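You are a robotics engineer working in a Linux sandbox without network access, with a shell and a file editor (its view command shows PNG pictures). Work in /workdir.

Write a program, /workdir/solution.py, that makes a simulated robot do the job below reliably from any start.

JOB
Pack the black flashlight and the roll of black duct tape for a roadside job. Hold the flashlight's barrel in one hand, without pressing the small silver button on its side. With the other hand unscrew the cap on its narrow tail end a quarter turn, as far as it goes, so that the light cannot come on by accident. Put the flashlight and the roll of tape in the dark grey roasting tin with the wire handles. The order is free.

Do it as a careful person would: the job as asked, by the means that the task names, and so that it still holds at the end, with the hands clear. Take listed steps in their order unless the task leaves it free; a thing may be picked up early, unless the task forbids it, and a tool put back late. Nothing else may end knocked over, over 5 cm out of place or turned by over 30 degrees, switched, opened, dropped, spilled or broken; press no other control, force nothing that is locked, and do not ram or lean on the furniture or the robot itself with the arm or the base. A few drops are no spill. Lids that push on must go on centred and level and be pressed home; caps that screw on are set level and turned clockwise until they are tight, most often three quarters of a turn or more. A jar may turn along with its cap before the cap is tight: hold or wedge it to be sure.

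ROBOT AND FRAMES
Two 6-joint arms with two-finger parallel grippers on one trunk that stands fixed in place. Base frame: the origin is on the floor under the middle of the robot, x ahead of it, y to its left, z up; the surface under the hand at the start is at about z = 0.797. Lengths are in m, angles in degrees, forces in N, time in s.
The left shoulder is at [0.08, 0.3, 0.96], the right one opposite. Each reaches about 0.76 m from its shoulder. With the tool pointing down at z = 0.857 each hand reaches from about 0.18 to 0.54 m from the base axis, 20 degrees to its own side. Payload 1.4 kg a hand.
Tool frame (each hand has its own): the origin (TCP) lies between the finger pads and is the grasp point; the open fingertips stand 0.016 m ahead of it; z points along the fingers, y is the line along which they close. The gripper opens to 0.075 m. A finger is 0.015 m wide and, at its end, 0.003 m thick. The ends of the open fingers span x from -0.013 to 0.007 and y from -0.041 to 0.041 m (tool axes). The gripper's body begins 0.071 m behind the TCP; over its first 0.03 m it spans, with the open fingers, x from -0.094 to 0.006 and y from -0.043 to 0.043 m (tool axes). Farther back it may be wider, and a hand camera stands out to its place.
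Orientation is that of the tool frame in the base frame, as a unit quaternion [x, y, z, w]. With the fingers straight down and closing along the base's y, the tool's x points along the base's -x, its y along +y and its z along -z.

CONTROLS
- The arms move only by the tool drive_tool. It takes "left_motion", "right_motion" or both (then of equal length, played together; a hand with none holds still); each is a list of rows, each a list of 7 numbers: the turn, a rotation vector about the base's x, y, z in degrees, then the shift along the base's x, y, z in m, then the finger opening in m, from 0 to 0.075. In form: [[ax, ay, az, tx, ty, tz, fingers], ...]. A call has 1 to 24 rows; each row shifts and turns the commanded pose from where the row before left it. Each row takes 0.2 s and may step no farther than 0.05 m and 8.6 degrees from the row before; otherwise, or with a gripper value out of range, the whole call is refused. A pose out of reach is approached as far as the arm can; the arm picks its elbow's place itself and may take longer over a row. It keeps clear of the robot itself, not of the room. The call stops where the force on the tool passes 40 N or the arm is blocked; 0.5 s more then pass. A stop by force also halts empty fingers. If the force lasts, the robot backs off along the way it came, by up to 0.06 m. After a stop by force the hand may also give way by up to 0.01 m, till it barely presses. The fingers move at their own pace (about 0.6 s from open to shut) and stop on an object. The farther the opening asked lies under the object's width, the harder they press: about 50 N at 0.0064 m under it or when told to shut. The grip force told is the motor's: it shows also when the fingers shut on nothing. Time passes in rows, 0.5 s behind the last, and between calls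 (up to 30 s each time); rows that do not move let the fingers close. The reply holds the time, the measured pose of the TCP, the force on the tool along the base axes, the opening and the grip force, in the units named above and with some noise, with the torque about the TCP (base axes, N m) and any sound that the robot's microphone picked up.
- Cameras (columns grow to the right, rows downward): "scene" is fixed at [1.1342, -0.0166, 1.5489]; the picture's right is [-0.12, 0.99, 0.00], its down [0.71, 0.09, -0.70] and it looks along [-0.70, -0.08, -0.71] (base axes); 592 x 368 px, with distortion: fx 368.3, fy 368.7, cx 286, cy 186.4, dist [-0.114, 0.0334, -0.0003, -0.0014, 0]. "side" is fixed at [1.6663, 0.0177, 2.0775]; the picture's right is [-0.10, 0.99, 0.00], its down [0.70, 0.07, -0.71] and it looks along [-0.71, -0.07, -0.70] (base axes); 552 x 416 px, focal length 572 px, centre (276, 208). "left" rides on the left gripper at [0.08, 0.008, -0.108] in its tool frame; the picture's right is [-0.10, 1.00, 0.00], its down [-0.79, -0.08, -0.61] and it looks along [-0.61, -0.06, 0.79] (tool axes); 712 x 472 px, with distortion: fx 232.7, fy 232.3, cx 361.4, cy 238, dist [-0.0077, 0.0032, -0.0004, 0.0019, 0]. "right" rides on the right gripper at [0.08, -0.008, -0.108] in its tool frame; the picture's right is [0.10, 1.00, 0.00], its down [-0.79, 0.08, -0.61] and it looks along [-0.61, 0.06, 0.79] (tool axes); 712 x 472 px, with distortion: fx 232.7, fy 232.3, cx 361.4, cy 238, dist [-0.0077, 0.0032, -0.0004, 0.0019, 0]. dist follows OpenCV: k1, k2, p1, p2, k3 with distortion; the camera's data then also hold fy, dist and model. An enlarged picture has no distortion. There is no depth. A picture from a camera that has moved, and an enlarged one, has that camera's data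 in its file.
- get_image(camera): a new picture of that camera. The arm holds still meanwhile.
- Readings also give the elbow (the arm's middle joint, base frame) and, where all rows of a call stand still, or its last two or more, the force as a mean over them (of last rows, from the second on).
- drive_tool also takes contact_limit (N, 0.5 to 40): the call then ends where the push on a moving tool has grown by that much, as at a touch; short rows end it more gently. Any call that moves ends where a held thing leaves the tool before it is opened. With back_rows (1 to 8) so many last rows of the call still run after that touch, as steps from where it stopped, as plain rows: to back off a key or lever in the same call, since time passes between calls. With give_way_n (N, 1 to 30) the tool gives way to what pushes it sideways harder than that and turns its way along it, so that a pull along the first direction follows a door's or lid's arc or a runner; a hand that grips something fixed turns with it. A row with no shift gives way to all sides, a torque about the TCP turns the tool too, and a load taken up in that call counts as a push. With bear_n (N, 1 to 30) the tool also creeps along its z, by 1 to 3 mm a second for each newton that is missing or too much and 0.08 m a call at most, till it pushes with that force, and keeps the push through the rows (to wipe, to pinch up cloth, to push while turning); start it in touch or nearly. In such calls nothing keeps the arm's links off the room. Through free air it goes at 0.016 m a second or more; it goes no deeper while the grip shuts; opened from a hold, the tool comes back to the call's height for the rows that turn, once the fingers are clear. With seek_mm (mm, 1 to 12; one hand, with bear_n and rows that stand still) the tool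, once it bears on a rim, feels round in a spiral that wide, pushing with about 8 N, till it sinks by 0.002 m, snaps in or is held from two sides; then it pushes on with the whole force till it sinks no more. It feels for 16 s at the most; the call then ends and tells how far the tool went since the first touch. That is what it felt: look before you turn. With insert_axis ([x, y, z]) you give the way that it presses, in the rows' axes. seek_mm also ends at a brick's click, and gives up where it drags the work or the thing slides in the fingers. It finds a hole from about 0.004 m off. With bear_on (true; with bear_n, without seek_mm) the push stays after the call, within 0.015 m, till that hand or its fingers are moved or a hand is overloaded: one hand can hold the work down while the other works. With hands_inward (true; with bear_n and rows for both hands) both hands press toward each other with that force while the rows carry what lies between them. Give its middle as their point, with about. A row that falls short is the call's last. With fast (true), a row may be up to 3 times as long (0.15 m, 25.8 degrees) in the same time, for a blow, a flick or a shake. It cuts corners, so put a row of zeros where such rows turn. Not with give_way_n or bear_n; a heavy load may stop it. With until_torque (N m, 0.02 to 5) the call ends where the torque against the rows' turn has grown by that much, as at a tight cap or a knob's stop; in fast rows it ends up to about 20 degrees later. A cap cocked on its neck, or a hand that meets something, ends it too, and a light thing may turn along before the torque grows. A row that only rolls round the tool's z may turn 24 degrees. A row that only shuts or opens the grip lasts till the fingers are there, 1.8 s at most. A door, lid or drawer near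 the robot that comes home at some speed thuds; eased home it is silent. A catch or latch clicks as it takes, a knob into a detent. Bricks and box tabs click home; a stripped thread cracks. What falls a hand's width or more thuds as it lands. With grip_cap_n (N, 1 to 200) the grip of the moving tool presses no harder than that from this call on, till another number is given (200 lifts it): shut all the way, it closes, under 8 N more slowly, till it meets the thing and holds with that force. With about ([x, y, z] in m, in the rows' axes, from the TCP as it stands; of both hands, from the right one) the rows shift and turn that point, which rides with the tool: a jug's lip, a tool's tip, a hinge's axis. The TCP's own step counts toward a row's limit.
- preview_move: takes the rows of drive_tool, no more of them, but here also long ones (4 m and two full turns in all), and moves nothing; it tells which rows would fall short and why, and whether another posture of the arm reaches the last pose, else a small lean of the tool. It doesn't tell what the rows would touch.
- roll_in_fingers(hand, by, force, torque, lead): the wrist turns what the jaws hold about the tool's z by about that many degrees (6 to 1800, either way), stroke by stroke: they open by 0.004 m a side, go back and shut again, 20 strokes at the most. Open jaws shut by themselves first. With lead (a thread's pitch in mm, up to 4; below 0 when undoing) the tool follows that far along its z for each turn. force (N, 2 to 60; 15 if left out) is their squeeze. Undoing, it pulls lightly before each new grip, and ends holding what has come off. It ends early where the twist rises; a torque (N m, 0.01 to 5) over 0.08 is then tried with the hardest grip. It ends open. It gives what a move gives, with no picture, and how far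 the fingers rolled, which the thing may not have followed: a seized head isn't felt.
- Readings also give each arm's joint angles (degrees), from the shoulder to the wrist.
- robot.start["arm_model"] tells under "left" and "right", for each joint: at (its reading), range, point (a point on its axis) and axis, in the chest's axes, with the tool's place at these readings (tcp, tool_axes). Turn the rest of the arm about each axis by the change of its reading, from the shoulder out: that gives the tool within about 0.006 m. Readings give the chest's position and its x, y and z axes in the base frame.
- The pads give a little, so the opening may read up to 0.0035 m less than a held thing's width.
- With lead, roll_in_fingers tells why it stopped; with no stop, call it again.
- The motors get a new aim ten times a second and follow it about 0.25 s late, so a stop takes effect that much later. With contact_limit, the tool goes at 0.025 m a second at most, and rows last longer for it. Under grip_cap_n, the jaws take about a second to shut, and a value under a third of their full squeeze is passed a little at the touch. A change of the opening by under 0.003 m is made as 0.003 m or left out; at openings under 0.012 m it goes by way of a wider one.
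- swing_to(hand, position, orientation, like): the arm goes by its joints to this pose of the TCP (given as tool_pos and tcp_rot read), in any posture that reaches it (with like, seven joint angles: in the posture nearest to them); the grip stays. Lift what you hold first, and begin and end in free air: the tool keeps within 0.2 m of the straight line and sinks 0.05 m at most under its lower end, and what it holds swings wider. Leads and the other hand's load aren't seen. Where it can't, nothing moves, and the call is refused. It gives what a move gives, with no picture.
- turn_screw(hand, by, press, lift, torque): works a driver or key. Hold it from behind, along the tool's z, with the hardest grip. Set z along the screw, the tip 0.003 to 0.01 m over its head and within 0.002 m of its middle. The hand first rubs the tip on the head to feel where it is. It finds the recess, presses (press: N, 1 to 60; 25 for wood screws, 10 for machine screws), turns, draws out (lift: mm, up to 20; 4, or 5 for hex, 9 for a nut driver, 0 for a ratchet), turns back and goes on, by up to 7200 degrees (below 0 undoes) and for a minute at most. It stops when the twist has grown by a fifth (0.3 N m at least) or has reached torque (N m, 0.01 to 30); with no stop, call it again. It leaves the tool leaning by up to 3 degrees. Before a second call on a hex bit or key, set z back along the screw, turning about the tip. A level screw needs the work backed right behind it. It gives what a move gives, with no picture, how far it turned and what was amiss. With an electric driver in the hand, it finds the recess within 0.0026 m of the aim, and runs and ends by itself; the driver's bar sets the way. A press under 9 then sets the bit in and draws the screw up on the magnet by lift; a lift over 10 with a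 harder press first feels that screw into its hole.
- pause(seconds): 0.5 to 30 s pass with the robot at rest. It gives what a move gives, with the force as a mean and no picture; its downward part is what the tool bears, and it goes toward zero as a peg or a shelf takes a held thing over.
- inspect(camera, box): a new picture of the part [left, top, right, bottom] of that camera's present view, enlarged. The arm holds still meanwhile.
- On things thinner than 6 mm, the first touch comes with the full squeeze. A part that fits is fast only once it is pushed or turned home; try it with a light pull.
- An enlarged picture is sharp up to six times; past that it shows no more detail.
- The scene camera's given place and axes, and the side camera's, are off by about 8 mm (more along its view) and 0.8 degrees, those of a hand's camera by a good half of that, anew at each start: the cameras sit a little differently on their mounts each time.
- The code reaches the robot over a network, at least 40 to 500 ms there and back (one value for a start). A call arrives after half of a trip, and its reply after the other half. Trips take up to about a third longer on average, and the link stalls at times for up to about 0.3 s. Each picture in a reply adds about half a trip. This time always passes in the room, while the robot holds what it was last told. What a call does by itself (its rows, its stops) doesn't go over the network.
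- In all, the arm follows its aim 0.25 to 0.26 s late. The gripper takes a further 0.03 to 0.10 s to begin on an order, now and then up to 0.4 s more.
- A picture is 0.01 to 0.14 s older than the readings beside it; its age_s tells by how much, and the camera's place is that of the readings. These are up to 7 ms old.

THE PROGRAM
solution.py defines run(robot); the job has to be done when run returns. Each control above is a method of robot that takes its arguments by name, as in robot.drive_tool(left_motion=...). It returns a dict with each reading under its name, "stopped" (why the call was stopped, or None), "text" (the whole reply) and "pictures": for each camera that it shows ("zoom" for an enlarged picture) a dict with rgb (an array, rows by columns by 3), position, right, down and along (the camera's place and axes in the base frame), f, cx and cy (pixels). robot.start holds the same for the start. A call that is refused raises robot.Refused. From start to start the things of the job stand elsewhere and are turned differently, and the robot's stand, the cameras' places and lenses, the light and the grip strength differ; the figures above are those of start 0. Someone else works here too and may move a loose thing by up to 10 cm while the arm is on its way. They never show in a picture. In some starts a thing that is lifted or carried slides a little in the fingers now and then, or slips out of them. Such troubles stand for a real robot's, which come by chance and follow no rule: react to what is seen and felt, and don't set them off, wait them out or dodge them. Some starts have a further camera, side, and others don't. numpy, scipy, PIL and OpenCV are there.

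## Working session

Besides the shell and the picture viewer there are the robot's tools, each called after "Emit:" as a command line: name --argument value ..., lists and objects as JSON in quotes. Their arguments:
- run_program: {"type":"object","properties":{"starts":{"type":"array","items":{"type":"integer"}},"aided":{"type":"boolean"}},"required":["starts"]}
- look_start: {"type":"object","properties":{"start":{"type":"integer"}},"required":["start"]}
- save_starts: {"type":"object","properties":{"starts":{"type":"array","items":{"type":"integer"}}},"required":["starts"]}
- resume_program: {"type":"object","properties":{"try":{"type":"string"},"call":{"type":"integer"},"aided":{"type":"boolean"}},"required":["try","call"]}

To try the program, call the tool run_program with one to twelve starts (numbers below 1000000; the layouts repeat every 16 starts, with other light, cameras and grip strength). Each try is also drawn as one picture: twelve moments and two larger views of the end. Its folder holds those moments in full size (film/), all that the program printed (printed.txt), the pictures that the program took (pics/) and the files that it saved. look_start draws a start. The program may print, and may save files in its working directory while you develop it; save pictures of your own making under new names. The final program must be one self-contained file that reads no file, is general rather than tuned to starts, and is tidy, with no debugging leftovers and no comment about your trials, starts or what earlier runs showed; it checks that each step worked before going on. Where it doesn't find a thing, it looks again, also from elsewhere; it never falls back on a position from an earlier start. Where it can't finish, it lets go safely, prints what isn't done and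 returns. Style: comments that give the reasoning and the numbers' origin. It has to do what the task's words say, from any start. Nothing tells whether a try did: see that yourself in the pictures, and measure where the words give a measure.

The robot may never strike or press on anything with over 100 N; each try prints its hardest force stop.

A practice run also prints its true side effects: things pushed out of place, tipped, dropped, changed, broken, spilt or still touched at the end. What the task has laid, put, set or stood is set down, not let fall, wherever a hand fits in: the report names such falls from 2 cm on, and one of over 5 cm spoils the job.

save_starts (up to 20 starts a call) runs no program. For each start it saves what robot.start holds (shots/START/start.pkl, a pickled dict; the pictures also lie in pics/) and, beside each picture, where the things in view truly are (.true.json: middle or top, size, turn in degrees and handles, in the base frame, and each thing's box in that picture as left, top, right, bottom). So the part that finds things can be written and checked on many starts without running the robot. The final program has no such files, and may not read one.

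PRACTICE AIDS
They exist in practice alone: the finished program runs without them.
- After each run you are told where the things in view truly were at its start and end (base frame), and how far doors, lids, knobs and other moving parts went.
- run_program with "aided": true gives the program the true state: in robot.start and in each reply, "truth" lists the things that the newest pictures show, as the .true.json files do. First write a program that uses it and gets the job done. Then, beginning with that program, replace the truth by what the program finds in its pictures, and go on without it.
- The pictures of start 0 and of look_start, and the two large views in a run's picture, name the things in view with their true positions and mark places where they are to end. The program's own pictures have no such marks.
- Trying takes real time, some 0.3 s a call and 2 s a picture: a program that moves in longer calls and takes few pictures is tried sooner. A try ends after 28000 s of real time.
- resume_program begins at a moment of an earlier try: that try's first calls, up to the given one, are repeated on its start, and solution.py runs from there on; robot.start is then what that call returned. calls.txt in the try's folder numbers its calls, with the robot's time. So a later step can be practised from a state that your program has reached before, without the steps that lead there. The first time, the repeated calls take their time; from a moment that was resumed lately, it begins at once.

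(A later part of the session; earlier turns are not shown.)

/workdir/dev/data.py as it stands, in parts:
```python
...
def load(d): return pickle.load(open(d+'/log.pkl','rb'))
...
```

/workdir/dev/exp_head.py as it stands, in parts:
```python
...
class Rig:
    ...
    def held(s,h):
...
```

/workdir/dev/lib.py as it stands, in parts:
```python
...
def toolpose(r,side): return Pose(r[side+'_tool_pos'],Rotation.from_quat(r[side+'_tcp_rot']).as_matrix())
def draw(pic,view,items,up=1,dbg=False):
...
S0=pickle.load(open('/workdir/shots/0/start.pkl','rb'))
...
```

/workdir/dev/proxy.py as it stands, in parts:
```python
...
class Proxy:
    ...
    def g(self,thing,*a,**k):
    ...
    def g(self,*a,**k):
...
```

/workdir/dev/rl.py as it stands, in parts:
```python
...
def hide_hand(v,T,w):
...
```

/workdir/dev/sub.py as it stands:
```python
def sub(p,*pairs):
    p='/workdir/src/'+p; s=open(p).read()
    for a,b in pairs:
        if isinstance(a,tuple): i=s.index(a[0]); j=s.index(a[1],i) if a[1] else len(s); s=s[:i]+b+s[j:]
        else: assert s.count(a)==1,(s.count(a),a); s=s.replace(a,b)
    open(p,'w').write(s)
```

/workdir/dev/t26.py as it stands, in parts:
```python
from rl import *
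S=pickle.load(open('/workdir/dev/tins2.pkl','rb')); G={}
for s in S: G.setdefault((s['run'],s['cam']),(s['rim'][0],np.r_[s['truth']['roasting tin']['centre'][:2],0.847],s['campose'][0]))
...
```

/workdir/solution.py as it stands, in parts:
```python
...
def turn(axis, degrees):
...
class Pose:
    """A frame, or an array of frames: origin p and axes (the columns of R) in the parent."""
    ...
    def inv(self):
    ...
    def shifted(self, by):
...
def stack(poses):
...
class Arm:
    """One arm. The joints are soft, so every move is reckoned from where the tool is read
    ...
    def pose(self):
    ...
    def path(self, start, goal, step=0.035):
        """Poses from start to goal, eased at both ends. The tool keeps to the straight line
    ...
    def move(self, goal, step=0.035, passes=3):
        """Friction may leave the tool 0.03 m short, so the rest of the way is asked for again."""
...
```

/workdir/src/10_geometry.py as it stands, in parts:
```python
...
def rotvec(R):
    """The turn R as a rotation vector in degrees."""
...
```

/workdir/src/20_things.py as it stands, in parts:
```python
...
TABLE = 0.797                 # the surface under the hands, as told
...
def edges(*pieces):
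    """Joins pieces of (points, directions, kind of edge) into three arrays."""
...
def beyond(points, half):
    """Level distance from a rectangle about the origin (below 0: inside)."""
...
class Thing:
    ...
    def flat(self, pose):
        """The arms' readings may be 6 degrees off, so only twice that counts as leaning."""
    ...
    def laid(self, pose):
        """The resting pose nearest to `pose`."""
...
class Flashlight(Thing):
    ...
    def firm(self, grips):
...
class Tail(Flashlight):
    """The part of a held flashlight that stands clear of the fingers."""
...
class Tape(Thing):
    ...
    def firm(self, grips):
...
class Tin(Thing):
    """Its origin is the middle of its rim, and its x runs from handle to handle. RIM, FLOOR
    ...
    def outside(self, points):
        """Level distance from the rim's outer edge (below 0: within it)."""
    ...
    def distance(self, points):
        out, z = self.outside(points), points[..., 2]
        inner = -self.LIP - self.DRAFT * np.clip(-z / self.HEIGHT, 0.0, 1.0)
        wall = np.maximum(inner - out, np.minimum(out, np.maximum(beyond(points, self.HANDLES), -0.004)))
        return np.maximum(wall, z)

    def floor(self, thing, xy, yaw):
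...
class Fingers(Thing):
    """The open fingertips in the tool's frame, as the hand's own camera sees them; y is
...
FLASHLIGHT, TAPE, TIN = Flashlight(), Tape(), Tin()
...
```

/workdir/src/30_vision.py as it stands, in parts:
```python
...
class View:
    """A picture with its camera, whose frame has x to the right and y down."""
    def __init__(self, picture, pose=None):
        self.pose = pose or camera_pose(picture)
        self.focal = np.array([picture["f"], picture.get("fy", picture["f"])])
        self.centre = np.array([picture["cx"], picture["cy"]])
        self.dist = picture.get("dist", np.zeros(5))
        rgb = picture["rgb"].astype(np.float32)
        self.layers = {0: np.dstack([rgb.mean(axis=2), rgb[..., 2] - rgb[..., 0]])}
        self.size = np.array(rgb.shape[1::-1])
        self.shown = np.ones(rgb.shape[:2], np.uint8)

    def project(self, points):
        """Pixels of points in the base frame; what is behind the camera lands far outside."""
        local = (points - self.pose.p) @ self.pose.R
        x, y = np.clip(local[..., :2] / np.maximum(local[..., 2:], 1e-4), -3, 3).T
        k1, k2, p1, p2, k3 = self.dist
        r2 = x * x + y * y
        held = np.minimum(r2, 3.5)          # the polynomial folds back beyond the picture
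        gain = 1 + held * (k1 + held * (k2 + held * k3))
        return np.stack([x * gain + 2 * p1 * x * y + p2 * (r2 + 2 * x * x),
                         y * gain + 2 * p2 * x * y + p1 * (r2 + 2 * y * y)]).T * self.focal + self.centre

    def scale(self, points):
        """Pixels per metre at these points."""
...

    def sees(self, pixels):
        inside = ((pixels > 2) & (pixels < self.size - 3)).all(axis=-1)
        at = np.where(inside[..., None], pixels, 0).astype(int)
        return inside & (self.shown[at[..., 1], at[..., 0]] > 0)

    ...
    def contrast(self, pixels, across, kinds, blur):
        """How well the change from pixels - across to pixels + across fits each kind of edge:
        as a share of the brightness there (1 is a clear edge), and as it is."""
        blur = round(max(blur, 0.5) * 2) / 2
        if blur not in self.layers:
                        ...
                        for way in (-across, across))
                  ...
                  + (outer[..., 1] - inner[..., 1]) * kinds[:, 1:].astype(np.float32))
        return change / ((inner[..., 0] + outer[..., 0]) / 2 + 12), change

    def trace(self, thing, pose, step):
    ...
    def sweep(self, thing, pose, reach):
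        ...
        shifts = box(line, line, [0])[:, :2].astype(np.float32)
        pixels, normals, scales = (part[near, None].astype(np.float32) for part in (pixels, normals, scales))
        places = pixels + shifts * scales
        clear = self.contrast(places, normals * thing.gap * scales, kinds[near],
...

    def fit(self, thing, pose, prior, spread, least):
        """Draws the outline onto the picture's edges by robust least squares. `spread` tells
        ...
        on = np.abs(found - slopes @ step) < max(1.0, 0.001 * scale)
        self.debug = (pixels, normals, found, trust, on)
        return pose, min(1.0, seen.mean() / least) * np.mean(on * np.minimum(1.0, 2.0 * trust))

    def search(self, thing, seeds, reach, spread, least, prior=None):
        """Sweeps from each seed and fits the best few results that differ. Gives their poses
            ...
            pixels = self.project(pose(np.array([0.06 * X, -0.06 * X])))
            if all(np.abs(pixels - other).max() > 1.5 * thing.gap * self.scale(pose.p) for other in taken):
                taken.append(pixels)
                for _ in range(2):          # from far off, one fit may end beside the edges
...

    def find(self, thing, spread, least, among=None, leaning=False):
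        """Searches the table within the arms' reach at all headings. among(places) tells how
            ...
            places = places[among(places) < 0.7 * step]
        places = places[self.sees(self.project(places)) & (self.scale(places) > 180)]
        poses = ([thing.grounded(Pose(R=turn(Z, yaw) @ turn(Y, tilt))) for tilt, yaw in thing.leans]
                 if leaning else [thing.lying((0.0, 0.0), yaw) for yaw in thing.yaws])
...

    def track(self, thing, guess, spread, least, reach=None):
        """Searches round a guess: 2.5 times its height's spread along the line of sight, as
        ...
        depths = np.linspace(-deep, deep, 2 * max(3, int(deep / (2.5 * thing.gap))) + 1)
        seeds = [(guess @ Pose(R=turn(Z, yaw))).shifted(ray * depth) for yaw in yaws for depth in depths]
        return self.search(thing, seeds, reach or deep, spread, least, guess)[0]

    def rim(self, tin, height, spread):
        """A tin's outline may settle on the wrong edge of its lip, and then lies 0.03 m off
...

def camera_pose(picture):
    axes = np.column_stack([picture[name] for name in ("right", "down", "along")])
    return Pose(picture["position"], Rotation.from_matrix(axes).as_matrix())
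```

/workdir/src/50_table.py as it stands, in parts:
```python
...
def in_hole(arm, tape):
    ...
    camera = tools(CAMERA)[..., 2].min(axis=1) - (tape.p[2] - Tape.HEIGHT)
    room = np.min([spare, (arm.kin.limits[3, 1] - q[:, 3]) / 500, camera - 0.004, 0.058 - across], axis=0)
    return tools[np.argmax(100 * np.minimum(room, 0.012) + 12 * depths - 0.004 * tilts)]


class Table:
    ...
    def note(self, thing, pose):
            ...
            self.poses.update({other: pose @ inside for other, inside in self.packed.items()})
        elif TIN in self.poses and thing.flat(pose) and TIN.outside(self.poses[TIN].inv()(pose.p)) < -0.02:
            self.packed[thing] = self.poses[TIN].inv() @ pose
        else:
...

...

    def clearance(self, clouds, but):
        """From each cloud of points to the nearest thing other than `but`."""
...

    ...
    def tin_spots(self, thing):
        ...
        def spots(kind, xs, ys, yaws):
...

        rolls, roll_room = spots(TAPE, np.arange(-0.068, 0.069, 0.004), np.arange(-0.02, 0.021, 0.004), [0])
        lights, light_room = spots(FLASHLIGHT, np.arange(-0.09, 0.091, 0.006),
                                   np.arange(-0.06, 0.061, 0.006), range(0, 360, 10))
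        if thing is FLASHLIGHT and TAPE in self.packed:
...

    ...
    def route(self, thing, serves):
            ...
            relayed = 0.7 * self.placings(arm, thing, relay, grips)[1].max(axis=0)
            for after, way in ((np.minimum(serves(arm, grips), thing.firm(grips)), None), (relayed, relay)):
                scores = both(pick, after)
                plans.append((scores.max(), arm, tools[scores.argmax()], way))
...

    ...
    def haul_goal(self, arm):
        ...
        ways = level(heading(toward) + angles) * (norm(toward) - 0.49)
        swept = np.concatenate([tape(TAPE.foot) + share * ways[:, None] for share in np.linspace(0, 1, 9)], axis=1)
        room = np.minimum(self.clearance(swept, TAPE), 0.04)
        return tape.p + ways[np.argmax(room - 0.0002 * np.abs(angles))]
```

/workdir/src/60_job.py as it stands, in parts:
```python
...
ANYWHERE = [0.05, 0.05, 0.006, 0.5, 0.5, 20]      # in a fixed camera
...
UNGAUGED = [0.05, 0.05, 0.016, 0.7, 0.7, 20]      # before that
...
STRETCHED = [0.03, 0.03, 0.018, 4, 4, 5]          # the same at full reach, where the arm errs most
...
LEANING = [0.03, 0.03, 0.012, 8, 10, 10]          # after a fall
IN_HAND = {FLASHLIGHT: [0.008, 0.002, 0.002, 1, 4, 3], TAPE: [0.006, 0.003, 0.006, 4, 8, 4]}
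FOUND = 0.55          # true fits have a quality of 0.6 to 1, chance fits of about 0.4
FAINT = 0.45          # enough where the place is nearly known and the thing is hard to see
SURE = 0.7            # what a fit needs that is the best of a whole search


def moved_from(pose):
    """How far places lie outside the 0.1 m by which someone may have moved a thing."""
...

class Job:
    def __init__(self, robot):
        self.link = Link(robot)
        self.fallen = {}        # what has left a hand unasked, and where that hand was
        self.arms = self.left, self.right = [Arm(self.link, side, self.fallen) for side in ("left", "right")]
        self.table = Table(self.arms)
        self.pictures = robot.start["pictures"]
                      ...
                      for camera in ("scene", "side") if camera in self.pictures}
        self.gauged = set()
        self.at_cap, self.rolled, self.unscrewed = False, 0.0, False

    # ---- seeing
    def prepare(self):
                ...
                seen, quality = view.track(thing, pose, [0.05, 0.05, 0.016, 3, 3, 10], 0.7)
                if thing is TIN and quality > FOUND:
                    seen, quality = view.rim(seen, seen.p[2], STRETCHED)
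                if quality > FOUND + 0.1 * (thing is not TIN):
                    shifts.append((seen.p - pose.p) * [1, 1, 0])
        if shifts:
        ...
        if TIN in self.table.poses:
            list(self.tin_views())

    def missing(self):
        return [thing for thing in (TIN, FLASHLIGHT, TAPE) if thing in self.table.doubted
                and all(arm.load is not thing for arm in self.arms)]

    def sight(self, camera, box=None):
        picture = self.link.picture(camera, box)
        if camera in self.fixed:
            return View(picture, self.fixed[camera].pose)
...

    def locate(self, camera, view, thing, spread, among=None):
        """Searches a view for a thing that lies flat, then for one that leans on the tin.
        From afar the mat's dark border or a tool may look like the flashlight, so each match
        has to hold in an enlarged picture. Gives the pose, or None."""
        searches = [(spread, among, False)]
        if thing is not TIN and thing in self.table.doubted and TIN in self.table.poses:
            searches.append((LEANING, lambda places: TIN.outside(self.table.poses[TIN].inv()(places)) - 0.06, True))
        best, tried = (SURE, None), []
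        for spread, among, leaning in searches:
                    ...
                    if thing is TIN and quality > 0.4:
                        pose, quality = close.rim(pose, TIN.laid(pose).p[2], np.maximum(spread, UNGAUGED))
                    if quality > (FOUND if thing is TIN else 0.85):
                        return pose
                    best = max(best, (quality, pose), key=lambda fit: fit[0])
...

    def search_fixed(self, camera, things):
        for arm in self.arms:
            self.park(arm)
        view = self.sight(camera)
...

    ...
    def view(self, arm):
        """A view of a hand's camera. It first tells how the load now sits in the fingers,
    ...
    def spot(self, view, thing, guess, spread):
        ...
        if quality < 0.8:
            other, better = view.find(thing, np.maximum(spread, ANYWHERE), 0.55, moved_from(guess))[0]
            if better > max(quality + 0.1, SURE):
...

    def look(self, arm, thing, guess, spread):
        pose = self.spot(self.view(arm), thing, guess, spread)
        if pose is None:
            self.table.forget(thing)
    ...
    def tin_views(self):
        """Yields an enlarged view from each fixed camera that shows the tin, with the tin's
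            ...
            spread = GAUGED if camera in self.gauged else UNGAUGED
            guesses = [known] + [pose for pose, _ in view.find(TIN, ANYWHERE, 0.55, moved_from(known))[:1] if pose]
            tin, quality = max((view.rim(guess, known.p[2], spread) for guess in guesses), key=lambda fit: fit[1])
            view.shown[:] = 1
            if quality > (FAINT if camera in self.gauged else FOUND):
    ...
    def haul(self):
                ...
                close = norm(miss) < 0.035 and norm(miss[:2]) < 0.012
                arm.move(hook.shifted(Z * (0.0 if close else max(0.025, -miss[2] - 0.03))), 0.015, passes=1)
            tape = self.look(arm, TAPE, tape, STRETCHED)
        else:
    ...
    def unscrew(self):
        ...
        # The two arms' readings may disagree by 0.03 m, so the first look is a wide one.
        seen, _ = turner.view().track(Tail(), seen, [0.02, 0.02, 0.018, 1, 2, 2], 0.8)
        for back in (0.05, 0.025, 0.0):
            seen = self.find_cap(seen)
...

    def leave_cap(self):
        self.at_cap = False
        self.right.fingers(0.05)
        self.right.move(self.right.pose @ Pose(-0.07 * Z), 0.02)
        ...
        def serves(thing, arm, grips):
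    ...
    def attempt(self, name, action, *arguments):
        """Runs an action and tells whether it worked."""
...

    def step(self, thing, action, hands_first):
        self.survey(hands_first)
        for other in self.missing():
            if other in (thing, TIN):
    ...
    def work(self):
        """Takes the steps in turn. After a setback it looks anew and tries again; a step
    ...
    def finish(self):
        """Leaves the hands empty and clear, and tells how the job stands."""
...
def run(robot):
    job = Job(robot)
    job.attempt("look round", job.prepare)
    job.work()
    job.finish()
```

```bash
cd /workdir; cat > src/00_head.py <<'E'
"""Locks out a flashlight and packs it, with a roll of duct tape, in a roasting tin.

The left hand takes the flashlight by its barrel, behind the button, and the right hand turns
the tail cap until it feels the stop. Then the flashlight and the tape are laid in the tin. A
thing that no hand can both take and place is first drawn nearer, or laid down for the other.

There is no depth and the arms' readings are up to 6 degrees off, so things are found by fitting
their outlines to the pictures, and each last approach is made by what one picture shows of
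both sides: fingers and thing, or load and tin. After a setback the job goes on from a new look.

Lengths are in m and angles in degrees, unless a comment says otherwise.
"""

E
python3 - <<'E'
import sys; sys.path.insert(0,'/workdir/dev')
from sub import sub
sub('20_things.py',
('''        wall = np.maximum(inner - out, np.minimum(out, np.maximum(beyond(points, self.HANDLES), -0.004)))
        return np.maximum(wall, z)
''','''        handles = np.maximum(beyond(points, self.HANDLES), -0.004)
        return np.max([inner - out, np.minimum(out, handles), z], axis=0)
'''))
sub('30_vision.py',
('''        return np.stack([x * gain + 2 * p1 * x * y + p2 * (r2 + 2 * x * x),
                         y * gain + 2 * p2 * x * y + p1 * (r2 + 2 * y * y)]).T * self.focal + self.centre
''','''        bent = np.stack([x * gain + 2 * p1 * x * y + p2 * (r2 + 2 * x * x),
                         y * gain + 2 * p2 * x * y + p1 * (r2 + 2 * y * y)])
        return bent.T * self.focal + self.centre
'''),
('''        pixels, normals, scales = (part[near, None].astype(np.float32) for part in (pixels, normals, scales))
''','''        pixels, normals, scales = (np.float32(part[near, None]) for part in (pixels, normals, scales))
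'''),
('''        self.debug = (pixels, normals, found, trust, on)
''',''),
('''            if all(np.abs(pixels - other).max() > 1.5 * thing.gap * self.scale(pose.p) for other in taken):
''','''            same = 1.5 * thing.gap * self.scale(pose.p)
            if all(np.abs(pixels - other).max() > same for other in taken):
'''),
('''        seeds = [(guess @ Pose(R=turn(Z, yaw))).shifted(ray * depth) for yaw in yaws for depth in depths]
''','''        seeds = [(guess @ Pose(R=turn(Z, yaw))).shifted(ray * depth)
                 for yaw in yaws for depth in depths]
'''),
('''    def sees(self, pixels):
''','''    def sees(self, pixels):
        """Which pixels lie in the picture and are not hidden."""
'''),
('''        self.layers = {0: np.dstack([rgb.mean(axis=2), rgb[..., 2] - rgb[..., 0]])}
''','''        # Brightness and blueness, kept for each blur that is asked for.
        self.layers = {0: np.dstack([rgb.mean(axis=2), rgb[..., 2] - rgb[..., 0]])}
'''),
('''        return change / ((inner[..., 0] + outer[..., 0]) / 2 + 12), change
''','''        # 12 grey levels are added, so that the grain in black areas doesn't count as edges.
        return change / ((inner[..., 0] + outer[..., 0]) / 2 + 12), change
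'''),
('''        places = places[self.sees(self.project(places)) & (self.scale(places) > 180)]
''','''        # Under 180 px/m the flashlight is not even 5 px wide.
        places = places[self.sees(self.project(places)) & (self.scale(places) > 180)]
'''),
('''def camera_pose(picture):
''','''def camera_pose(picture):
    """The camera's frame as the picture gives it; its rounded axes are squared up."""
'''))
sub('50_table.py',
('''    room = np.min([spare, (arm.kin.limits[3, 1] - q[:, 3]) / 500, camera - 0.004, 0.058 - across], axis=0)
''','''    wrist = (arm.kin.limits[3, 1] - q[:, 3]) / 500          # half a degree counts as a millimetre
    room = np.min([spare, wrist, camera - 0.004, 0.058 - across], axis=0)
'''),
('''        elif TIN in self.poses and thing.flat(pose) and TIN.outside(self.poses[TIN].inv()(pose.p)) < -0.02:
''','''        elif TIN in self.poses and thing.flat(pose) and self.from_tin(pose.p) < -0.02:
'''),
('''    def clearance(self''','''    def from_tin(self, places):
        """Level distance from the tin's rim (below 0: within it)."""
        return TIN.outside(self.poses[TIN].inv()(places))

    def clearance(self'''),
('''        rolls, roll_room = spots(TAPE, np.arange(-0.068, 0.069, 0.004), np.arange(-0.02, 0.021, 0.004), [0])
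''','''        rolls, roll_room = spots(TAPE, np.arange(-0.068, 0.069, 0.004),
                                 np.arange(-0.02, 0.021, 0.004), [0])
'''),
('''            for after, way in ((np.minimum(serves(arm, grips), thing.firm(grips)), None), (relayed, relay)):
''','''            direct = np.minimum(serves(arm, grips), thing.firm(grips))
            for after, way in ((direct, None), (relayed, relay)):
'''),
('''        swept = np.concatenate([tape(TAPE.foot) + share * ways[:, None] for share in np.linspace(0, 1, 9)], axis=1)
''','''        swept = np.hstack([tape(TAPE.foot) + share * ways[:, None] for share in np.linspace(0, 1, 9)])
'''))
sub('60_job.py',
('''        self.arms = self.left, self.right = [Arm(self.link, side, self.fallen) for side in ("left", "right")]
''','''        self.arms = [Arm(self.link, side, self.fallen) for side in ("left", "right")]
        self.left, self.right = self.arms
'''),
('''        self.gauged = set()
        self.at_cap, self.rolled, self.unscrewed = False, 0.0, False
''','''        self.gauged = set()     # the fixed cameras whose place has been corrected by the tin
        self.at_cap = False     # the right hand stands round the cap
        self.rolled = 0.0       # how far it has turned the cap
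        self.unscrewed = False
'''),
('''class Job:
''','''class Job:
    """The work of both hands, and how far it has got."""

'''),
(('''                if thing is TIN and quality > FOUND:
''','''                    shifts.append'''),'''                if thing is TIN and quality > FOUND:
                    seen, quality = view.rim(seen, seen.p[2], STRETCHED)
                if quality > (FOUND if thing is TIN else 0.65):
'''),
('''            list(self.tin_views())
''','''            list(self.tin_views())          # gauges the fixed cameras while nothing hides the tin
'''),
('''    def missing(self):
''','''    def missing(self):
        """The things that are neither held nor known to lie anywhere."""
'''),
('''    def sight(self, camera, box=None):
''','''    def sight(self, camera, box=None):
        """A new view of any camera; with a box, that part enlarged."""
'''),
('''            searches.append((LEANING, lambda places: TIN.outside(self.table.poses[TIN].inv()(places)) - 0.06, True))
''','''            searches.append((LEANING, lambda places: self.table.from_tin(places) - 0.06, True))
'''),
(('''    def locate(self''','''        """Searches a view for a thing'''),'''    def locate(self, camera, view, thing, spread):
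'''),
('''        searches = [(spread, among, False)]
''','''        searches = [(spread, None, False)]
'''),
('''                        pose, quality = close.rim(pose, TIN.laid(pose).p[2], np.maximum(spread, UNGAUGED))
                    if quality > (FOUND if thing is TIN else 0.85):
''','''                        pose, quality = close.rim(pose, TABLE + Tin.HEIGHT, np.maximum(spread, UNGAUGED))
                    if quality > (FOUND if thing is TIN else CLEAR):
'''),
('''SURE = 0.7            # what a fit needs that is the best of a whole search
''','''SURE = 0.7            # what a fit needs that is the best of a whole search
CLEAR = 0.85          # so good that nothing else need be tried
'''),
('''    def search_fixed(self, camera, things):
''','''    def search_fixed(self, camera, things):
        """Looks over the whole table with a fixed camera, with the hands out of its way."""
'''),
('''    def look(self, arm, thing, guess, spread):
''','''    def look(self, arm, thing, guess, spread):
        """Finds a thing with the hand's camera and notes where it lies."""
'''),
('''            guesses = [known] + [pose for pose, _ in view.find(TIN, ANYWHERE, 0.55, moved_from(known))[:1] if pose]
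            tin, quality = max((view.rim(guess, known.p[2], spread) for guess in guesses), key=lambda fit: fit[1])
''','''            moved, _ = view.find(TIN, ANYWHERE, 0.55, moved_from(known))[0]
            fits = [view.rim(guess, known.p[2], spread) for guess in (known, moved) if guess]
            tin, quality = max(fits, key=lambda fit: fit[1])
'''),
('''                arm.move(hook.shifted(Z * (0.0 if close else max(0.025, -miss[2] - 0.03))), 0.015, passes=1)
''','''                height = 0.0 if close else max(0.025, -miss[2] - 0.03)
                arm.move(hook.shifted(height * Z), 0.015, passes=1)
'''),
('''        seen, _ = turner.view().track(Tail(), seen, [0.02, 0.02, 0.018, 1, 2, 2], 0.8)
''','''        seen = turner.view().track(Tail(), seen, [0.02, 0.02, 0.018, 1, 2, 2], 0.8)[0] or seen
'''),
('''    def leave_cap(self):
''','''    def leave_cap(self):
        """The right hand opens and backs off along the flashlight's axis."""
'''),
('''    def step(self, thing, action, hands_first):
''','''    def step(self, thing, action, hands_first):
        """Runs a step once the things it needs have been seen."""
'''),
('''    job.attempt("look round", job.prepare)
    job.work()
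    job.finish()''','''    try:
        job.attempt("look round", job.prepare)
        job.work()
    finally:
        job.finish()'''))
E
awk 'length>104 {print FILENAME":"FNR": "$0}' src/*.py; cat src/*.py > solution.py; python3 -m py_compile solution.py; wc solution.py
python3 - <<'E'
import ast,re
src=open('/workdir/solution.py').read(); t=ast.parse(src)
names=set()
for n in ast.walk(t):
    if isinstance(n,(ast.FunctionDef,ast.ClassDef)): names.add(n.name)
    if isinstance(n,ast.Name) and isinstance(n.ctx,ast.Store): names.add(n.id)
    if isinstance(n,ast.Attribute) and isinstance(n.ctx,ast.Store): names.add(n.attr)
print('once:',[n for n in names if len(re.findall(r'\b'+n+r'\b',src))<2])
for f in ast.walk(t):
    if isinstance(f,ast.FunctionDef):
        st={n.id for n in ast.walk(f) if isinstance(n,ast.Name) and isinstance(n.ctx,ast.Store)}|{a.arg for a in f.args.args}
        ld={n.id for n in ast.walk(f) if isinstance(n,ast.Name) and isinstance(n.ctx,ast.Load)}
        if st-ld-{'_','self'}: print(f.name,st-ld-{'_','self'})
E
grep -n "FLOOR" solution.py
```

```text
src/60_job.py:100:                         pose, quality = close.rim(pose, TABLE + Tin.HEIGHT, np.maximum(spread, UNGAUGED))
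 1565 10083 79751 solution.py
once: ['__matmul__', '__getitem__', '__call__']
outline {'step'}
outline {'eye'}
359:    """Its origin is the middle of its rim, and its x runs from handle to handle. RIM, FLOOR
364:    RIM, FLOOR, HANDLES = np.array([(0.1475, 0.1), (0.1275, 0.08), (0.17, 0.052)])
367:                        ring(0.025, 0.002 - HEIGHT, FLOOR - 0.023)])]
```

```bash
cd /workdir; python3 - <<'E'
import sys; sys.path.insert(0,'/workdir/dev')
from sub import sub
sub('60_job.py',('''                        pose, quality = close.rim(pose, TABLE + Tin.HEIGHT, np.maximum(spread, UNGAUGED))
''','''                        pose, quality = close.rim(pose, TIN.laid(pose).p[2], np.fmax(spread, UNGAUGED))
'''),('np.maximum(spread, ANYWHERE)','np.fmax(spread, ANYWHERE)'))
E
cat src/*.py > solution.py; python3 -m py_compile solution.py; cp -r src bak/src_022; cp solution.py bak/final_022.py
```

```text
(no output)
```

Emit:
run_program --starts '[100,101,102,103]'

```text
start 100: the program ran to its end; ended at 395 s after 283 calls; force stops 0; side effects: none; picture: runs/022_start100/film.png
truly, at the start (base frame, m): flashlight middle [0.472, 0.138, 0.814], turned 45.0 degrees; lockout tail cap middle [0.416, 0.194, 0.81], turned to -0.0 degrees (shut 0.0, open 90.0); roasting tin middle [0.469, -0.286, 0.822], turned 108.0 degrees; duct tape roll middle [0.678, 0.104, 0.824], turned 98.0 degrees; flashlight button middle [0.485, 0.125, 0.831], slid to -0.0 (shut 0.0, open 0.002); near left captive bolt middle [0.742, -0.327, 0.847], slid to -0.0 (shut 0.0, open 0.01); steel parts dish middle [0.74, 0.36, 0.818], turned -90.0 degrees; near second captive bolt middle [0.734, -0.468, 0.842], slid to -0.0 (shut 0.0, open 0.01); port gasket middle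 [0.781, -0.388, 0.869], turned -90.0 degrees; rail bolt middle [0.77, -0.447, 0.853], turned -90.0 degrees; trim clip tool middle [0.786, -0.052, 0.813], turned -90.0 degrees; universal joint middle [0.805, -0.272, 0.807], turned 57.0 degrees; swivel drive middle [0.814, -0.286, 0.807], turned to 0.0 degrees (shut -10.0, open 115.0); pliers handle middle [0.811, -0.216, 0.805], turned to -0.0 degrees (shut 0.0, open 22.0); sponge middle [0.71, 0.58, 0.813]; hose pliers middle [0.822, -0.198, 0.805], turned -90.0 degrees
truly, at the end (base frame, m): flashlight middle [0.462, -0.235, 0.818], turned -107.0 degrees; lockout tail cap middle [0.388, -0.204, 0.814], turned to 90.0 degrees (shut 0.0, open 90.0); roasting tin middle [0.469, -0.286, 0.822], turned 108.0 degrees; duct tape roll middle [0.48, -0.339, 0.825], turned -156.0 degrees; sponge middle [0.71, 0.58, 0.813]; near second captive bolt middle [0.734, -0.468, 0.842], slid to -0.0 (shut 0.0, open 0.01); near third captive bolt middle [0.75, -0.57, 0.842], slid to -0.0 (shut 0.0, open 0.01)
truly, parts that move: lockout tail cap turns from 0 (shut) to 90 (open) degrees: -0 at the start, -0 to 90 on the way, 90 at the end; flashlight button slides from 0 (shut) to 2 (open) mm: -0 at the start, -0 to -0 on the way, -0 at the end; near left captive bolt slides from 0 (shut) to 10 (open) mm: -0 at the start, -0 to -0 on the way, -0 at the end; near second captive bolt slides from 0 (shut) to 10 (open) mm: -0 at the start, -0 to -0 on the way, -0 at the end; swivel drive turns from -10 (shut) to 115 (open) degrees: 0 at the start, 0 to 0 on the way, 0 at the end; pliers handle turns from 0 (shut) to 22 (open) degrees: -0 at the start, -0 to -0 on the way, -0 at the end; near third captive bolt slides from 0 (shut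) to 10 (open) mm: -0 at the start, -0 to -0 on the way, -0 at the end; far left captive bolt slides from 0 (shut) to 10 (open) mm: -0 at the start, -0 to -0 on the way, -0 at the end
Setback (unscrew the cap): the flashlight slipped out of the fingers.
The cap is at its stop, and the flashlight and the tape are in the tin.

start 101: the program ran to its end; ended at 475 s after 272 calls; force stops 0; side effects: none; picture: runs/022_start101/film.png
truly, at the start (base frame, m): flashlight middle [0.472, 0.138, 0.814], turned 45.0 degrees; lockout tail cap middle [0.416, 0.194, 0.81], turned to -0.0 degrees (shut 0.0, open 90.0); roasting tin middle [0.436, -0.179, 0.822], turned -99.0 degrees; duct tape roll middle [0.708, 0.12, 0.824], turned -179.0 degrees; flashlight button middle [0.485, 0.125, 0.831], slid to -0.0 (shut 0.0, open 0.002); near left captive bolt middle [0.742, -0.327, 0.847], slid to -0.0 (shut 0.0, open 0.01); steel parts dish middle [0.74, 0.36, 0.818], turned -90.0 degrees; port gasket middle [0.781, -0.388, 0.869], turned -90.0 degrees; trim clip tool middle [0.786, -0.052, 0.813], turned -90.0 degrees; universal joint middle [0.805, -0.272, 0.807], turned 57.0 degrees; swivel drive middle [0.814, -0.286, 0.807], turned to 0.0 degrees (shut -10.0, open 115.0); sponge middle [0.71, 0.58, 0.813]; pliers handle middle [0.811, -0.216, 0.805], turned to -0.0 degrees (shut 0.0, open 22.0); hose pliers middle [0.822, -0.198, 0.805], turned -90.0 degrees; port gasket middle [0.834, -0.338, 0.869], turned -90.0 degrees; port gasket middle [0.797, -0.492, 0.869], turned -90.0 degrees
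truly, at the end (base frame, m): flashlight middle [0.453, -0.136, 0.818], turned 41.0 degrees; lockout tail cap middle [0.4, -0.076, 0.814], turned to 90.0 degrees (shut 0.0, open 90.0); roasting tin middle [0.436, -0.179, 0.822], turned -99.0 degrees; duct tape roll middle [0.416, -0.233, 0.825], turned -110.0 degrees; sponge middle [0.71, 0.58, 0.813]; near second captive bolt middle [0.734, -0.468, 0.842], slid to -0.0 (shut 0.0, open 0.01); near third captive bolt middle [0.75, -0.57, 0.842], slid to -0.0 (shut 0.0, open 0.01)
truly, parts that move: lockout tail cap turns from 0 (shut) to 90 (open) degrees: -0 at the start, -0 to 90 on the way, 90 at the end; flashlight button slides from 0 (shut) to 2 (open) mm: -0 at the start, -0 to -0 on the way, -0 at the end; near left captive bolt slides from 0 (shut) to 10 (open) mm: -0 at the start, -0 to -0 on the way, -0 at the end; swivel drive turns from -10 (shut) to 115 (open) degrees: 0 at the start, 0 to 0 on the way, 0 at the end; pliers handle turns from 0 (shut) to 22 (open) degrees: -0 at the start, -0 to -0 on the way, -0 at the end; near third captive bolt slides from 0 (shut) to 10 (open) mm: -0 at the start, -0 to -0 on the way, -0 at the end; near second captive bolt slides from 0 (shut) to 10 (open) mm: -0 at the start, -0 to -0 on the way, -0 at the end; far left captive bolt slides from 0 (shut) to 10 (open) mm: -0 at the start, -0 to -0 on the way, -0 at the end
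Setback (put the tape in the tin): the tape slipped out of the fingers.
The cap is at its stop, and the flashlight and the tape are in the tin.

start 102: the program ran to its end; ended at 396 s after 274 calls; force stops 0; side effects: none; picture: runs/022_start102/film.png
truly, at the start (base frame, m): flashlight middle [0.472, 0.138, 0.814], turned 45.0 degrees; lockout tail cap middle [0.416, 0.194, 0.81], turned to -0.0 degrees (shut 0.0, open 90.0); roasting tin middle [0.466, -0.233, 0.822], turned 162.0 degrees; duct tape roll middle [0.681, 0.158, 0.824], turned 169.0 degrees; flashlight button middle [0.485, 0.125, 0.831], slid to -0.0 (shut 0.0, open 0.002); near left captive bolt middle [0.742, -0.327, 0.847], slid to -0.0 (shut 0.0, open 0.01); steel parts dish middle [0.74, 0.36, 0.818], turned -90.0 degrees; port gasket middle [0.781, -0.388, 0.869], turned -90.0 degrees; rail bolt middle [0.77, -0.447, 0.853], turned -90.0 degrees; trim clip tool middle [0.786, -0.052, 0.813], turned -90.0 degrees; universal joint middle [0.805, -0.272, 0.807], turned 57.0 degrees; swivel drive middle [0.814, -0.286, 0.807], turned to 0.0 degrees (shut -10.0, open 115.0); sponge middle [0.71, 0.58, 0.813]; pliers handle middle [0.811, -0.216, 0.805], turned to -0.0 degrees (shut 0.0, open 22.0); hose pliers middle [0.822, -0.198, 0.805], turned -90.0 degrees; port gasket middle [0.834, -0.338, 0.869], turned -90.0 degrees
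truly, at the end (base frame, m): flashlight middle [0.414, -0.227, 0.818], turned 22.0 degrees; lockout tail cap middle [0.385, -0.152, 0.814], turned to 90.0 degrees (shut 0.0, open 90.0); roasting tin middle [0.466, -0.233, 0.822], turned 162.0 degrees; duct tape roll middle [0.529, -0.241, 0.825], turned 161.0 degrees; flashlight button middle [0.421, -0.243, 0.835], slid to -0.0 (shut 0.0, open 0.002); sponge middle [0.71, 0.58, 0.813]; near second captive bolt middle [0.734, -0.468, 0.842], slid to -0.0 (shut 0.0, open 0.01); near third captive bolt middle [0.75, -0.57, 0.842], slid to -0.0 (shut 0.0, open 0.01)
truly, parts that move: lockout tail cap turns from 0 (shut) to 90 (open) degrees: -0 at the start, -0 to 90 on the way, 90 at the end; flashlight button slides from 0 (shut) to 2 (open) mm: -0 at the start, -0 to -0 on the way, -0 at the end; near left captive bolt slides from 0 (shut) to 10 (open) mm: -0 at the start, -0 to -0 on the way, -0 at the end; swivel drive turns from -10 (shut) to 115 (open) degrees: 0 at the start, 0 to 0 on the way, 0 at the end; pliers handle turns from 0 (shut) to 22 (open) degrees: -0 at the start, -0 to -0 on the way, -0 at the end; near third captive bolt slides from 0 (shut) to 10 (open) mm: -0 at the start, -0 to -0 on the way, -0 at the end; near second captive bolt slides from 0 (shut) to 10 (open) mm: -0 at the start, -0 to -0 on the way, -0 at the end; far left captive bolt slides from 0 (shut) to 10 (open) mm: -0 at the start, -0 to -0 on the way, -0 at the end
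Setback (put the tape in the tin): the tape did not come to rest where it should.
Setback (put the tape in the tin): the tape slipped out of the fingers.
The cap is at its stop, and the flashlight and the tape are in the tin.

start 103: the program ran to its end; ended at 380 s after 228 calls; force stops 0; side effects: none; picture: runs/022_start103/film.png
truly, at the start (base frame, m): flashlight middle [0.472, 0.038, 0.814], turned 45.0 degrees; lockout tail cap middle [0.416, 0.094, 0.81], turned to 0.0 degrees (shut 0.0, open 90.0); roasting tin middle [0.477, -0.245, 0.822], turned -88.0 degrees; duct tape roll middle [0.702, 0.034, 0.824], turned 170.0 degrees; flashlight button middle [0.485, 0.025, 0.831], slid to -0.0 (shut 0.0, open 0.002); steel parts dish middle [0.74, 0.26, 0.818], turned -90.0 degrees; trim clip tool middle [0.786, -0.152, 0.813], turned -90.0 degrees; near left captive bolt middle [0.742, -0.427, 0.847], slid to -0.0 (shut 0.0, open 0.01); universal joint middle [0.805, -0.372, 0.807], turned 57.0 degrees; pliers handle middle [0.811, -0.316, 0.805], turned to -0.0 degrees (shut 0.0, open 22.0); hose pliers middle [0.822, -0.298, 0.805], turned -90.0 degrees; port gasket middle [0.781, -0.488, 0.869], turned -90.0 degrees; swivel drive middle [0.814, -0.386, 0.807], turned to 0.0 degrees (shut -10.0, open 115.0); near second captive bolt middle [0.734, -0.568, 0.842], slid to -0.0 (shut 0.0, open 0.01); rail bolt middle [0.77, -0.547, 0.853], turned -90.0 degrees
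truly, at the end (base frame, m): flashlight middle [0.487, -0.191, 0.818], turned 49.0 degrees; lockout tail cap middle [0.422, -0.144, 0.814], turned to 89.8 degrees (shut 0.0, open 90.0); roasting tin middle [0.477, -0.245, 0.822], turned -88.0 degrees; duct tape roll middle [0.474, -0.299, 0.825], turned -148.0 degrees; near second captive bolt middle [0.734, -0.568, 0.842], slid to -0.0 (shut 0.0, open 0.01); flashlight button middle [0.51, -0.19, 0.827], slid to -0.0 (shut 0.0, open 0.002)
truly, parts that move: lockout tail cap turns from 0 (shut) to 90 (open) degrees: 0 at the start, 0 to 90 on the way, 89.8 at the end; flashlight button slides from 0 (shut) to 2 (open) mm: -0 at the start, -0 to -0 on the way, -0 at the end; near left captive bolt slides from 0 (shut) to 10 (open) mm: -0 at the start, -0 to -0 on the way, -0 at the end; pliers handle turns from 0 (shut) to 22 (open) degrees: -0 at the start, -0 to -0 on the way, -0 at the end; swivel drive turns from -10 (shut) to 115 (open) degrees: 0 at the start, 0 to 0 on the way, 0 at the end; near second captive bolt slides from 0 (shut) to 10 (open) mm: -0 at the start, -0 to -0 on the way, -0 at the end; far left captive bolt slides from 0 (shut) to 10 (open) mm: -0 at the start, -0 to -0 on the way, -0 at the end; swivel block turns from -40 (shut) to 40 (open) degrees: -0 at the start, -0 to -0 on the way, -0 at the end
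The cap is at its stop, and the flashlight and the tape are in the tin.
```

```bash
cd /workdir; ls runs/022_start102 | head; cat runs/022_start102/printed.txt; tail -100 runs/022_start102/calls.txt | cut -c1-110 | awk 'NR%1==0' | head -5; ls runs/022_start102/pics | tail -42 | grep png | tr '\n' ' '
```

```text
calls.txt
film
film.png
pics
printed.txt
solution.py
Setback (put the tape in the tin): the tape did not come to rest where it should.
Setback (put the tape in the tin): the tape slipped out of the fingers.
The cap is at its stop, and the flashlight and the tape are in the tin.
175 260.4 s drive_tool
176 261.2 s drive_tool
177 261.4 s get_image
178 262.4 s drive_tool
179 263.2 s drive_tool
222_scene.png 223_zoom.png 224_zoom.png 227_left.png 231_left.png 235_left.png 242_left.png 246_left.png 261_left.png 267_right.png 269_right.png 273_right.png 279_right.png 285_right.png 286_zoom.png 287_zoom.png 291_right.png 292_zoom.png 293_zoom.png 310_zoom.png 311_zoom.png 
```

View /workdir/runs/022_start102/film.png

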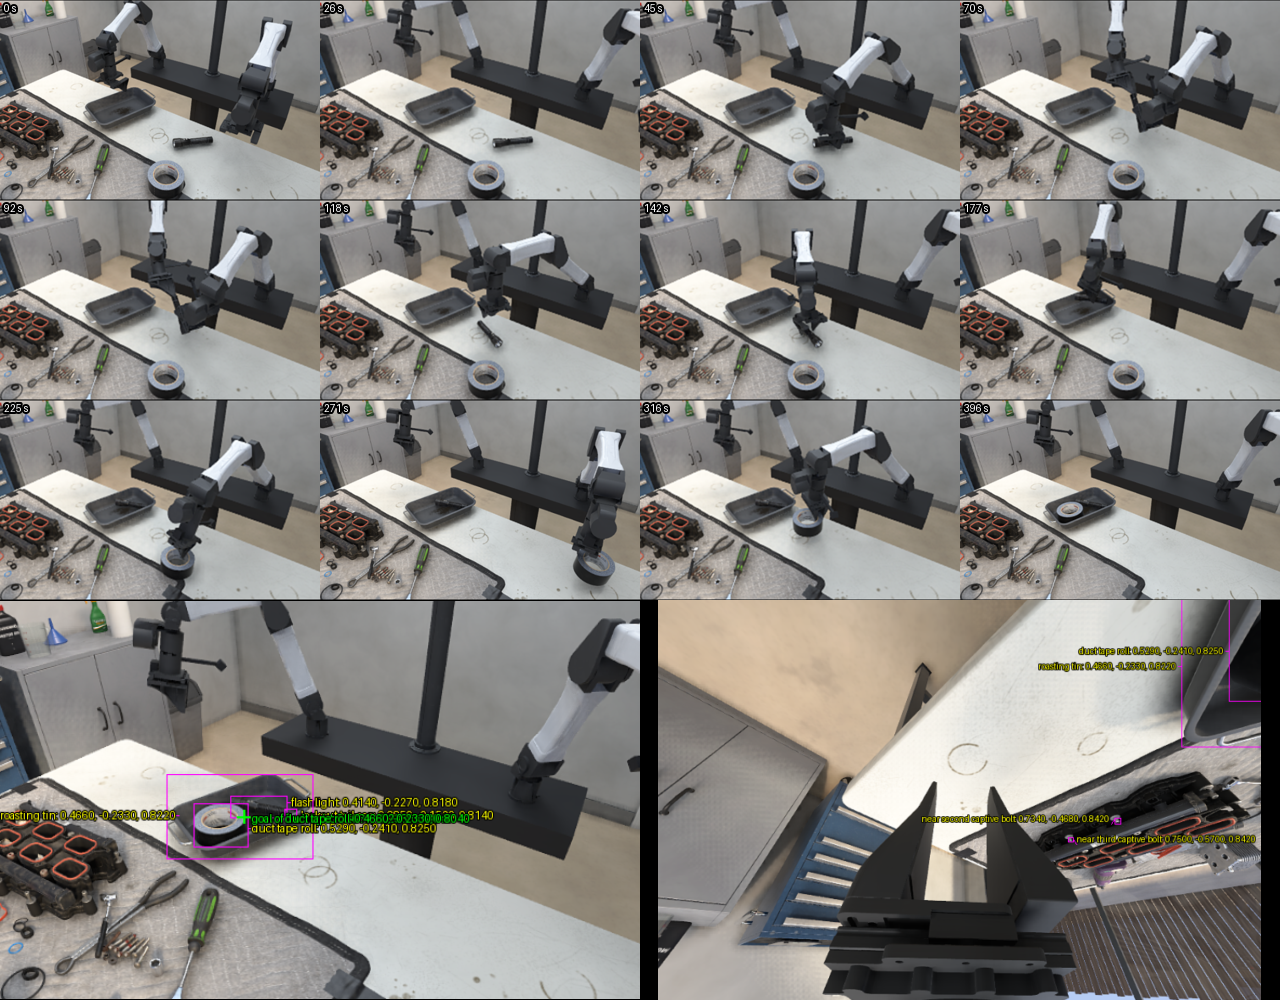

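```bash
cd /workdir; ls runs/022_start102/pics | grep png | tail -34 | head -16 | tr '\n' ' '; sed -n 168,200p runs/022_start102/calls.txt | tr '\n' ';' | cut -c1-900; python3 - <<'E'
import cv2,glob,numpy as np,json
fs=sorted(glob.glob('/workdir/runs/022_start102/pics/*.png'))
i=[k for k,f in enumerate(fs) if f.endswith('222_scene.png')][0]
sel=fs[i-9:i+3]; ims=[]
for f in sel:
    im=cv2.resize(cv2.imread(f),(350,232),interpolation=cv2.INTER_AREA); j=json.load(open(f[:-4]+'.json')) if glob.glob(f[:-4]+'.json') else {}
    cv2.putText(im,f.split('/')[-1][:-4]+' %s'%np.round(j.get('position',[0]),2),(3,14),0,0.45,(0,255,255),1); ims.append(im)
cv2.imwrite('/workdir/view/a.png',np.vstack([np.hstack(ims[i:i+4]) for i in range(0,12,4)]))
E
```

```text
170_left.png 172_left.png 174_left.png 177_left.png 179_left.png 181_left.png 190_left.png 192_left.png 197_left.png 205_left.png 208_left.png 218_scene.png 219_zoom.png 222_scene.png 223_zoom.png 224_zoom.png 168 250.4 s drive_tool;169 251.3 s drive_tool;170 252.1 s drive_tool;171 253.1 s drive_tool;172 254.7 s drive_tool;173 256.2 s drive_tool;174 256.3 s get_image;175 260.4 s drive_tool;176 261.2 s drive_tool;177 261.4 s get_image;178 262.4 s drive_tool;179 263.2 s drive_tool;180 264.0 s drive_tool;181 264.8 s drive_tool;182 265.6 s drive_tool;183 266.5 s drive_tool;184 270.5 s drive_tool;185 271.3 s drive_tool;186 271.5 s get_image;187 274.7 s inspect;188 280.7 s drive_tool;189 284.4 s drive_tool;190 284.5 s get_image;191 287.6 s inspect;192 289.4 s inspect;193 295.8 s drive_tool;194 297.0 s drive_tool;195 297.1 s get_image;196 299.1 s drive_tool;197 300.0 s drive_tool;198 300.1 s get_image;199 301.0 s drive_tool;200 301.8 s drive_tool;
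```

View /workdir/view/a.png

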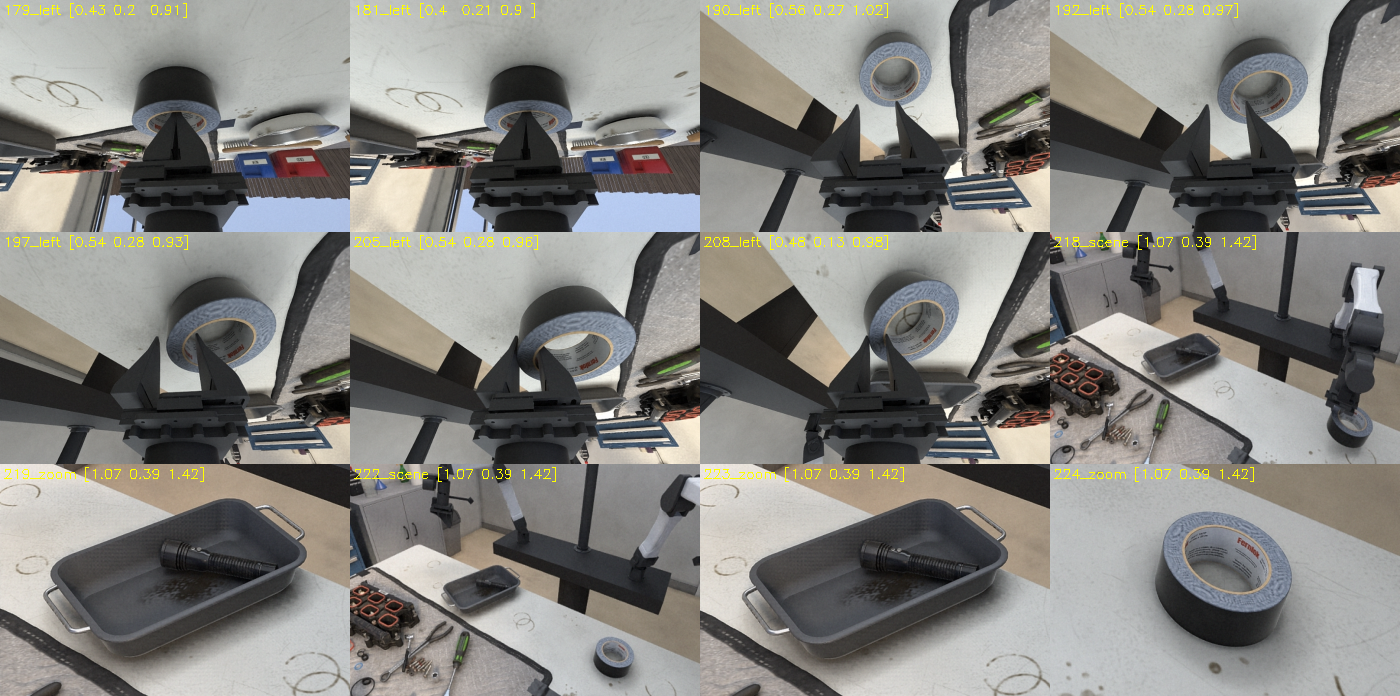

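```bash
cd /workdir; cat > dev/t28.py <<'E'
from rl import *
from PIL import Image
D='/workdir/runs/022_start102/pics/'
def pic(n):
    j=json.load(open(D+n+'.json')); j['rgb']=np.array(Image.open(D+n+'.png').convert('RGB')); return j
print(sorted(os.listdir(D))[:6] if (os:=__import__('os')) else '')
p0=pic('000_left'); print({k:v for k,v in p0.items() if k!='rgb'})
nom=toolpose(S0,'left').inv()@camera_pose(S0['pictures']['left'])
v=View(p0); t,q=v.search(Fingers(),[v.pose@nom.inv()],0.016,[0.006]*3+[0.6]*3,0.8)[0]; mount=t.inv()@v.pose; print('cal',q)
def view(n):
    p=pic(n); T=camera_pose(p)@nom.inv(); v=View(p,T@mount); hide_hand(v,T,0.018); return v,T,p
v,T,p=view('205_left'); g=max((v.track(TAPE,T@gr.inv(),[0.01]*3+[5]*3,0.4) for gr in [TAPE.grips[i] for i in range(8)]),key=lambda f:f[1]); held=T.inv()@g[0]; print('205',g[1],held.inv().p)
v,T,p=view('208_left'); items=[]
for sp,col in ((IN_HAND[TAPE],(255,0,0)),([0.02,0.02,0.016,12,12,8],(0,255,0))):
    a,q=v.track(TAPE,T@held,sp,0.4); print(q,(a.p-(T@held).p)*1000,rotvec(a.R@(T@held).R.T),a.p,TAPE.firm(stack([a.inv()@T]))); items.append((TAPE,a,col))
cv2.imwrite('/workdir/view/a.png',draw(p,v,items,2)[100:620,400:1100,::-1])
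E
cd dev; python3 t28.py
```

```text
['000_left.json', '000_left.png', '000_right.json', '000_right.png', '000_scene.json', '000_scene.png']
{'position': [0.3184, 0.3086, 0.993], 'right': [0.0975, 0.9953, -0.005], 'down': [0.7844, -0.0738, 0.6159], 'along': [0.6125, -0.0639, -0.7878], 'f': 232.7, 'cx': 361.4, 'cy': 238.0, 'fy': 232.3, 'dist': [-0.0077, 0.0032, -0.0004, 0.0019, 0], 'model': 'radial', 'age_s': 0.103}
cal 1.0
205 0.9901944 [-0.009  -0.047  -0.0152]
0.32612523 [ -2.4185  10.0605 -16.493 ] [ 2.8931  2.262  -0.9038] [0.4834 0.0278 0.8838] [1.1087]
0.9064143 [  2.4717   5.812  -39.1688] [-0.6435 14.7754 -0.9926] [0.4883 0.0236 0.8611] [-0.5969]
```

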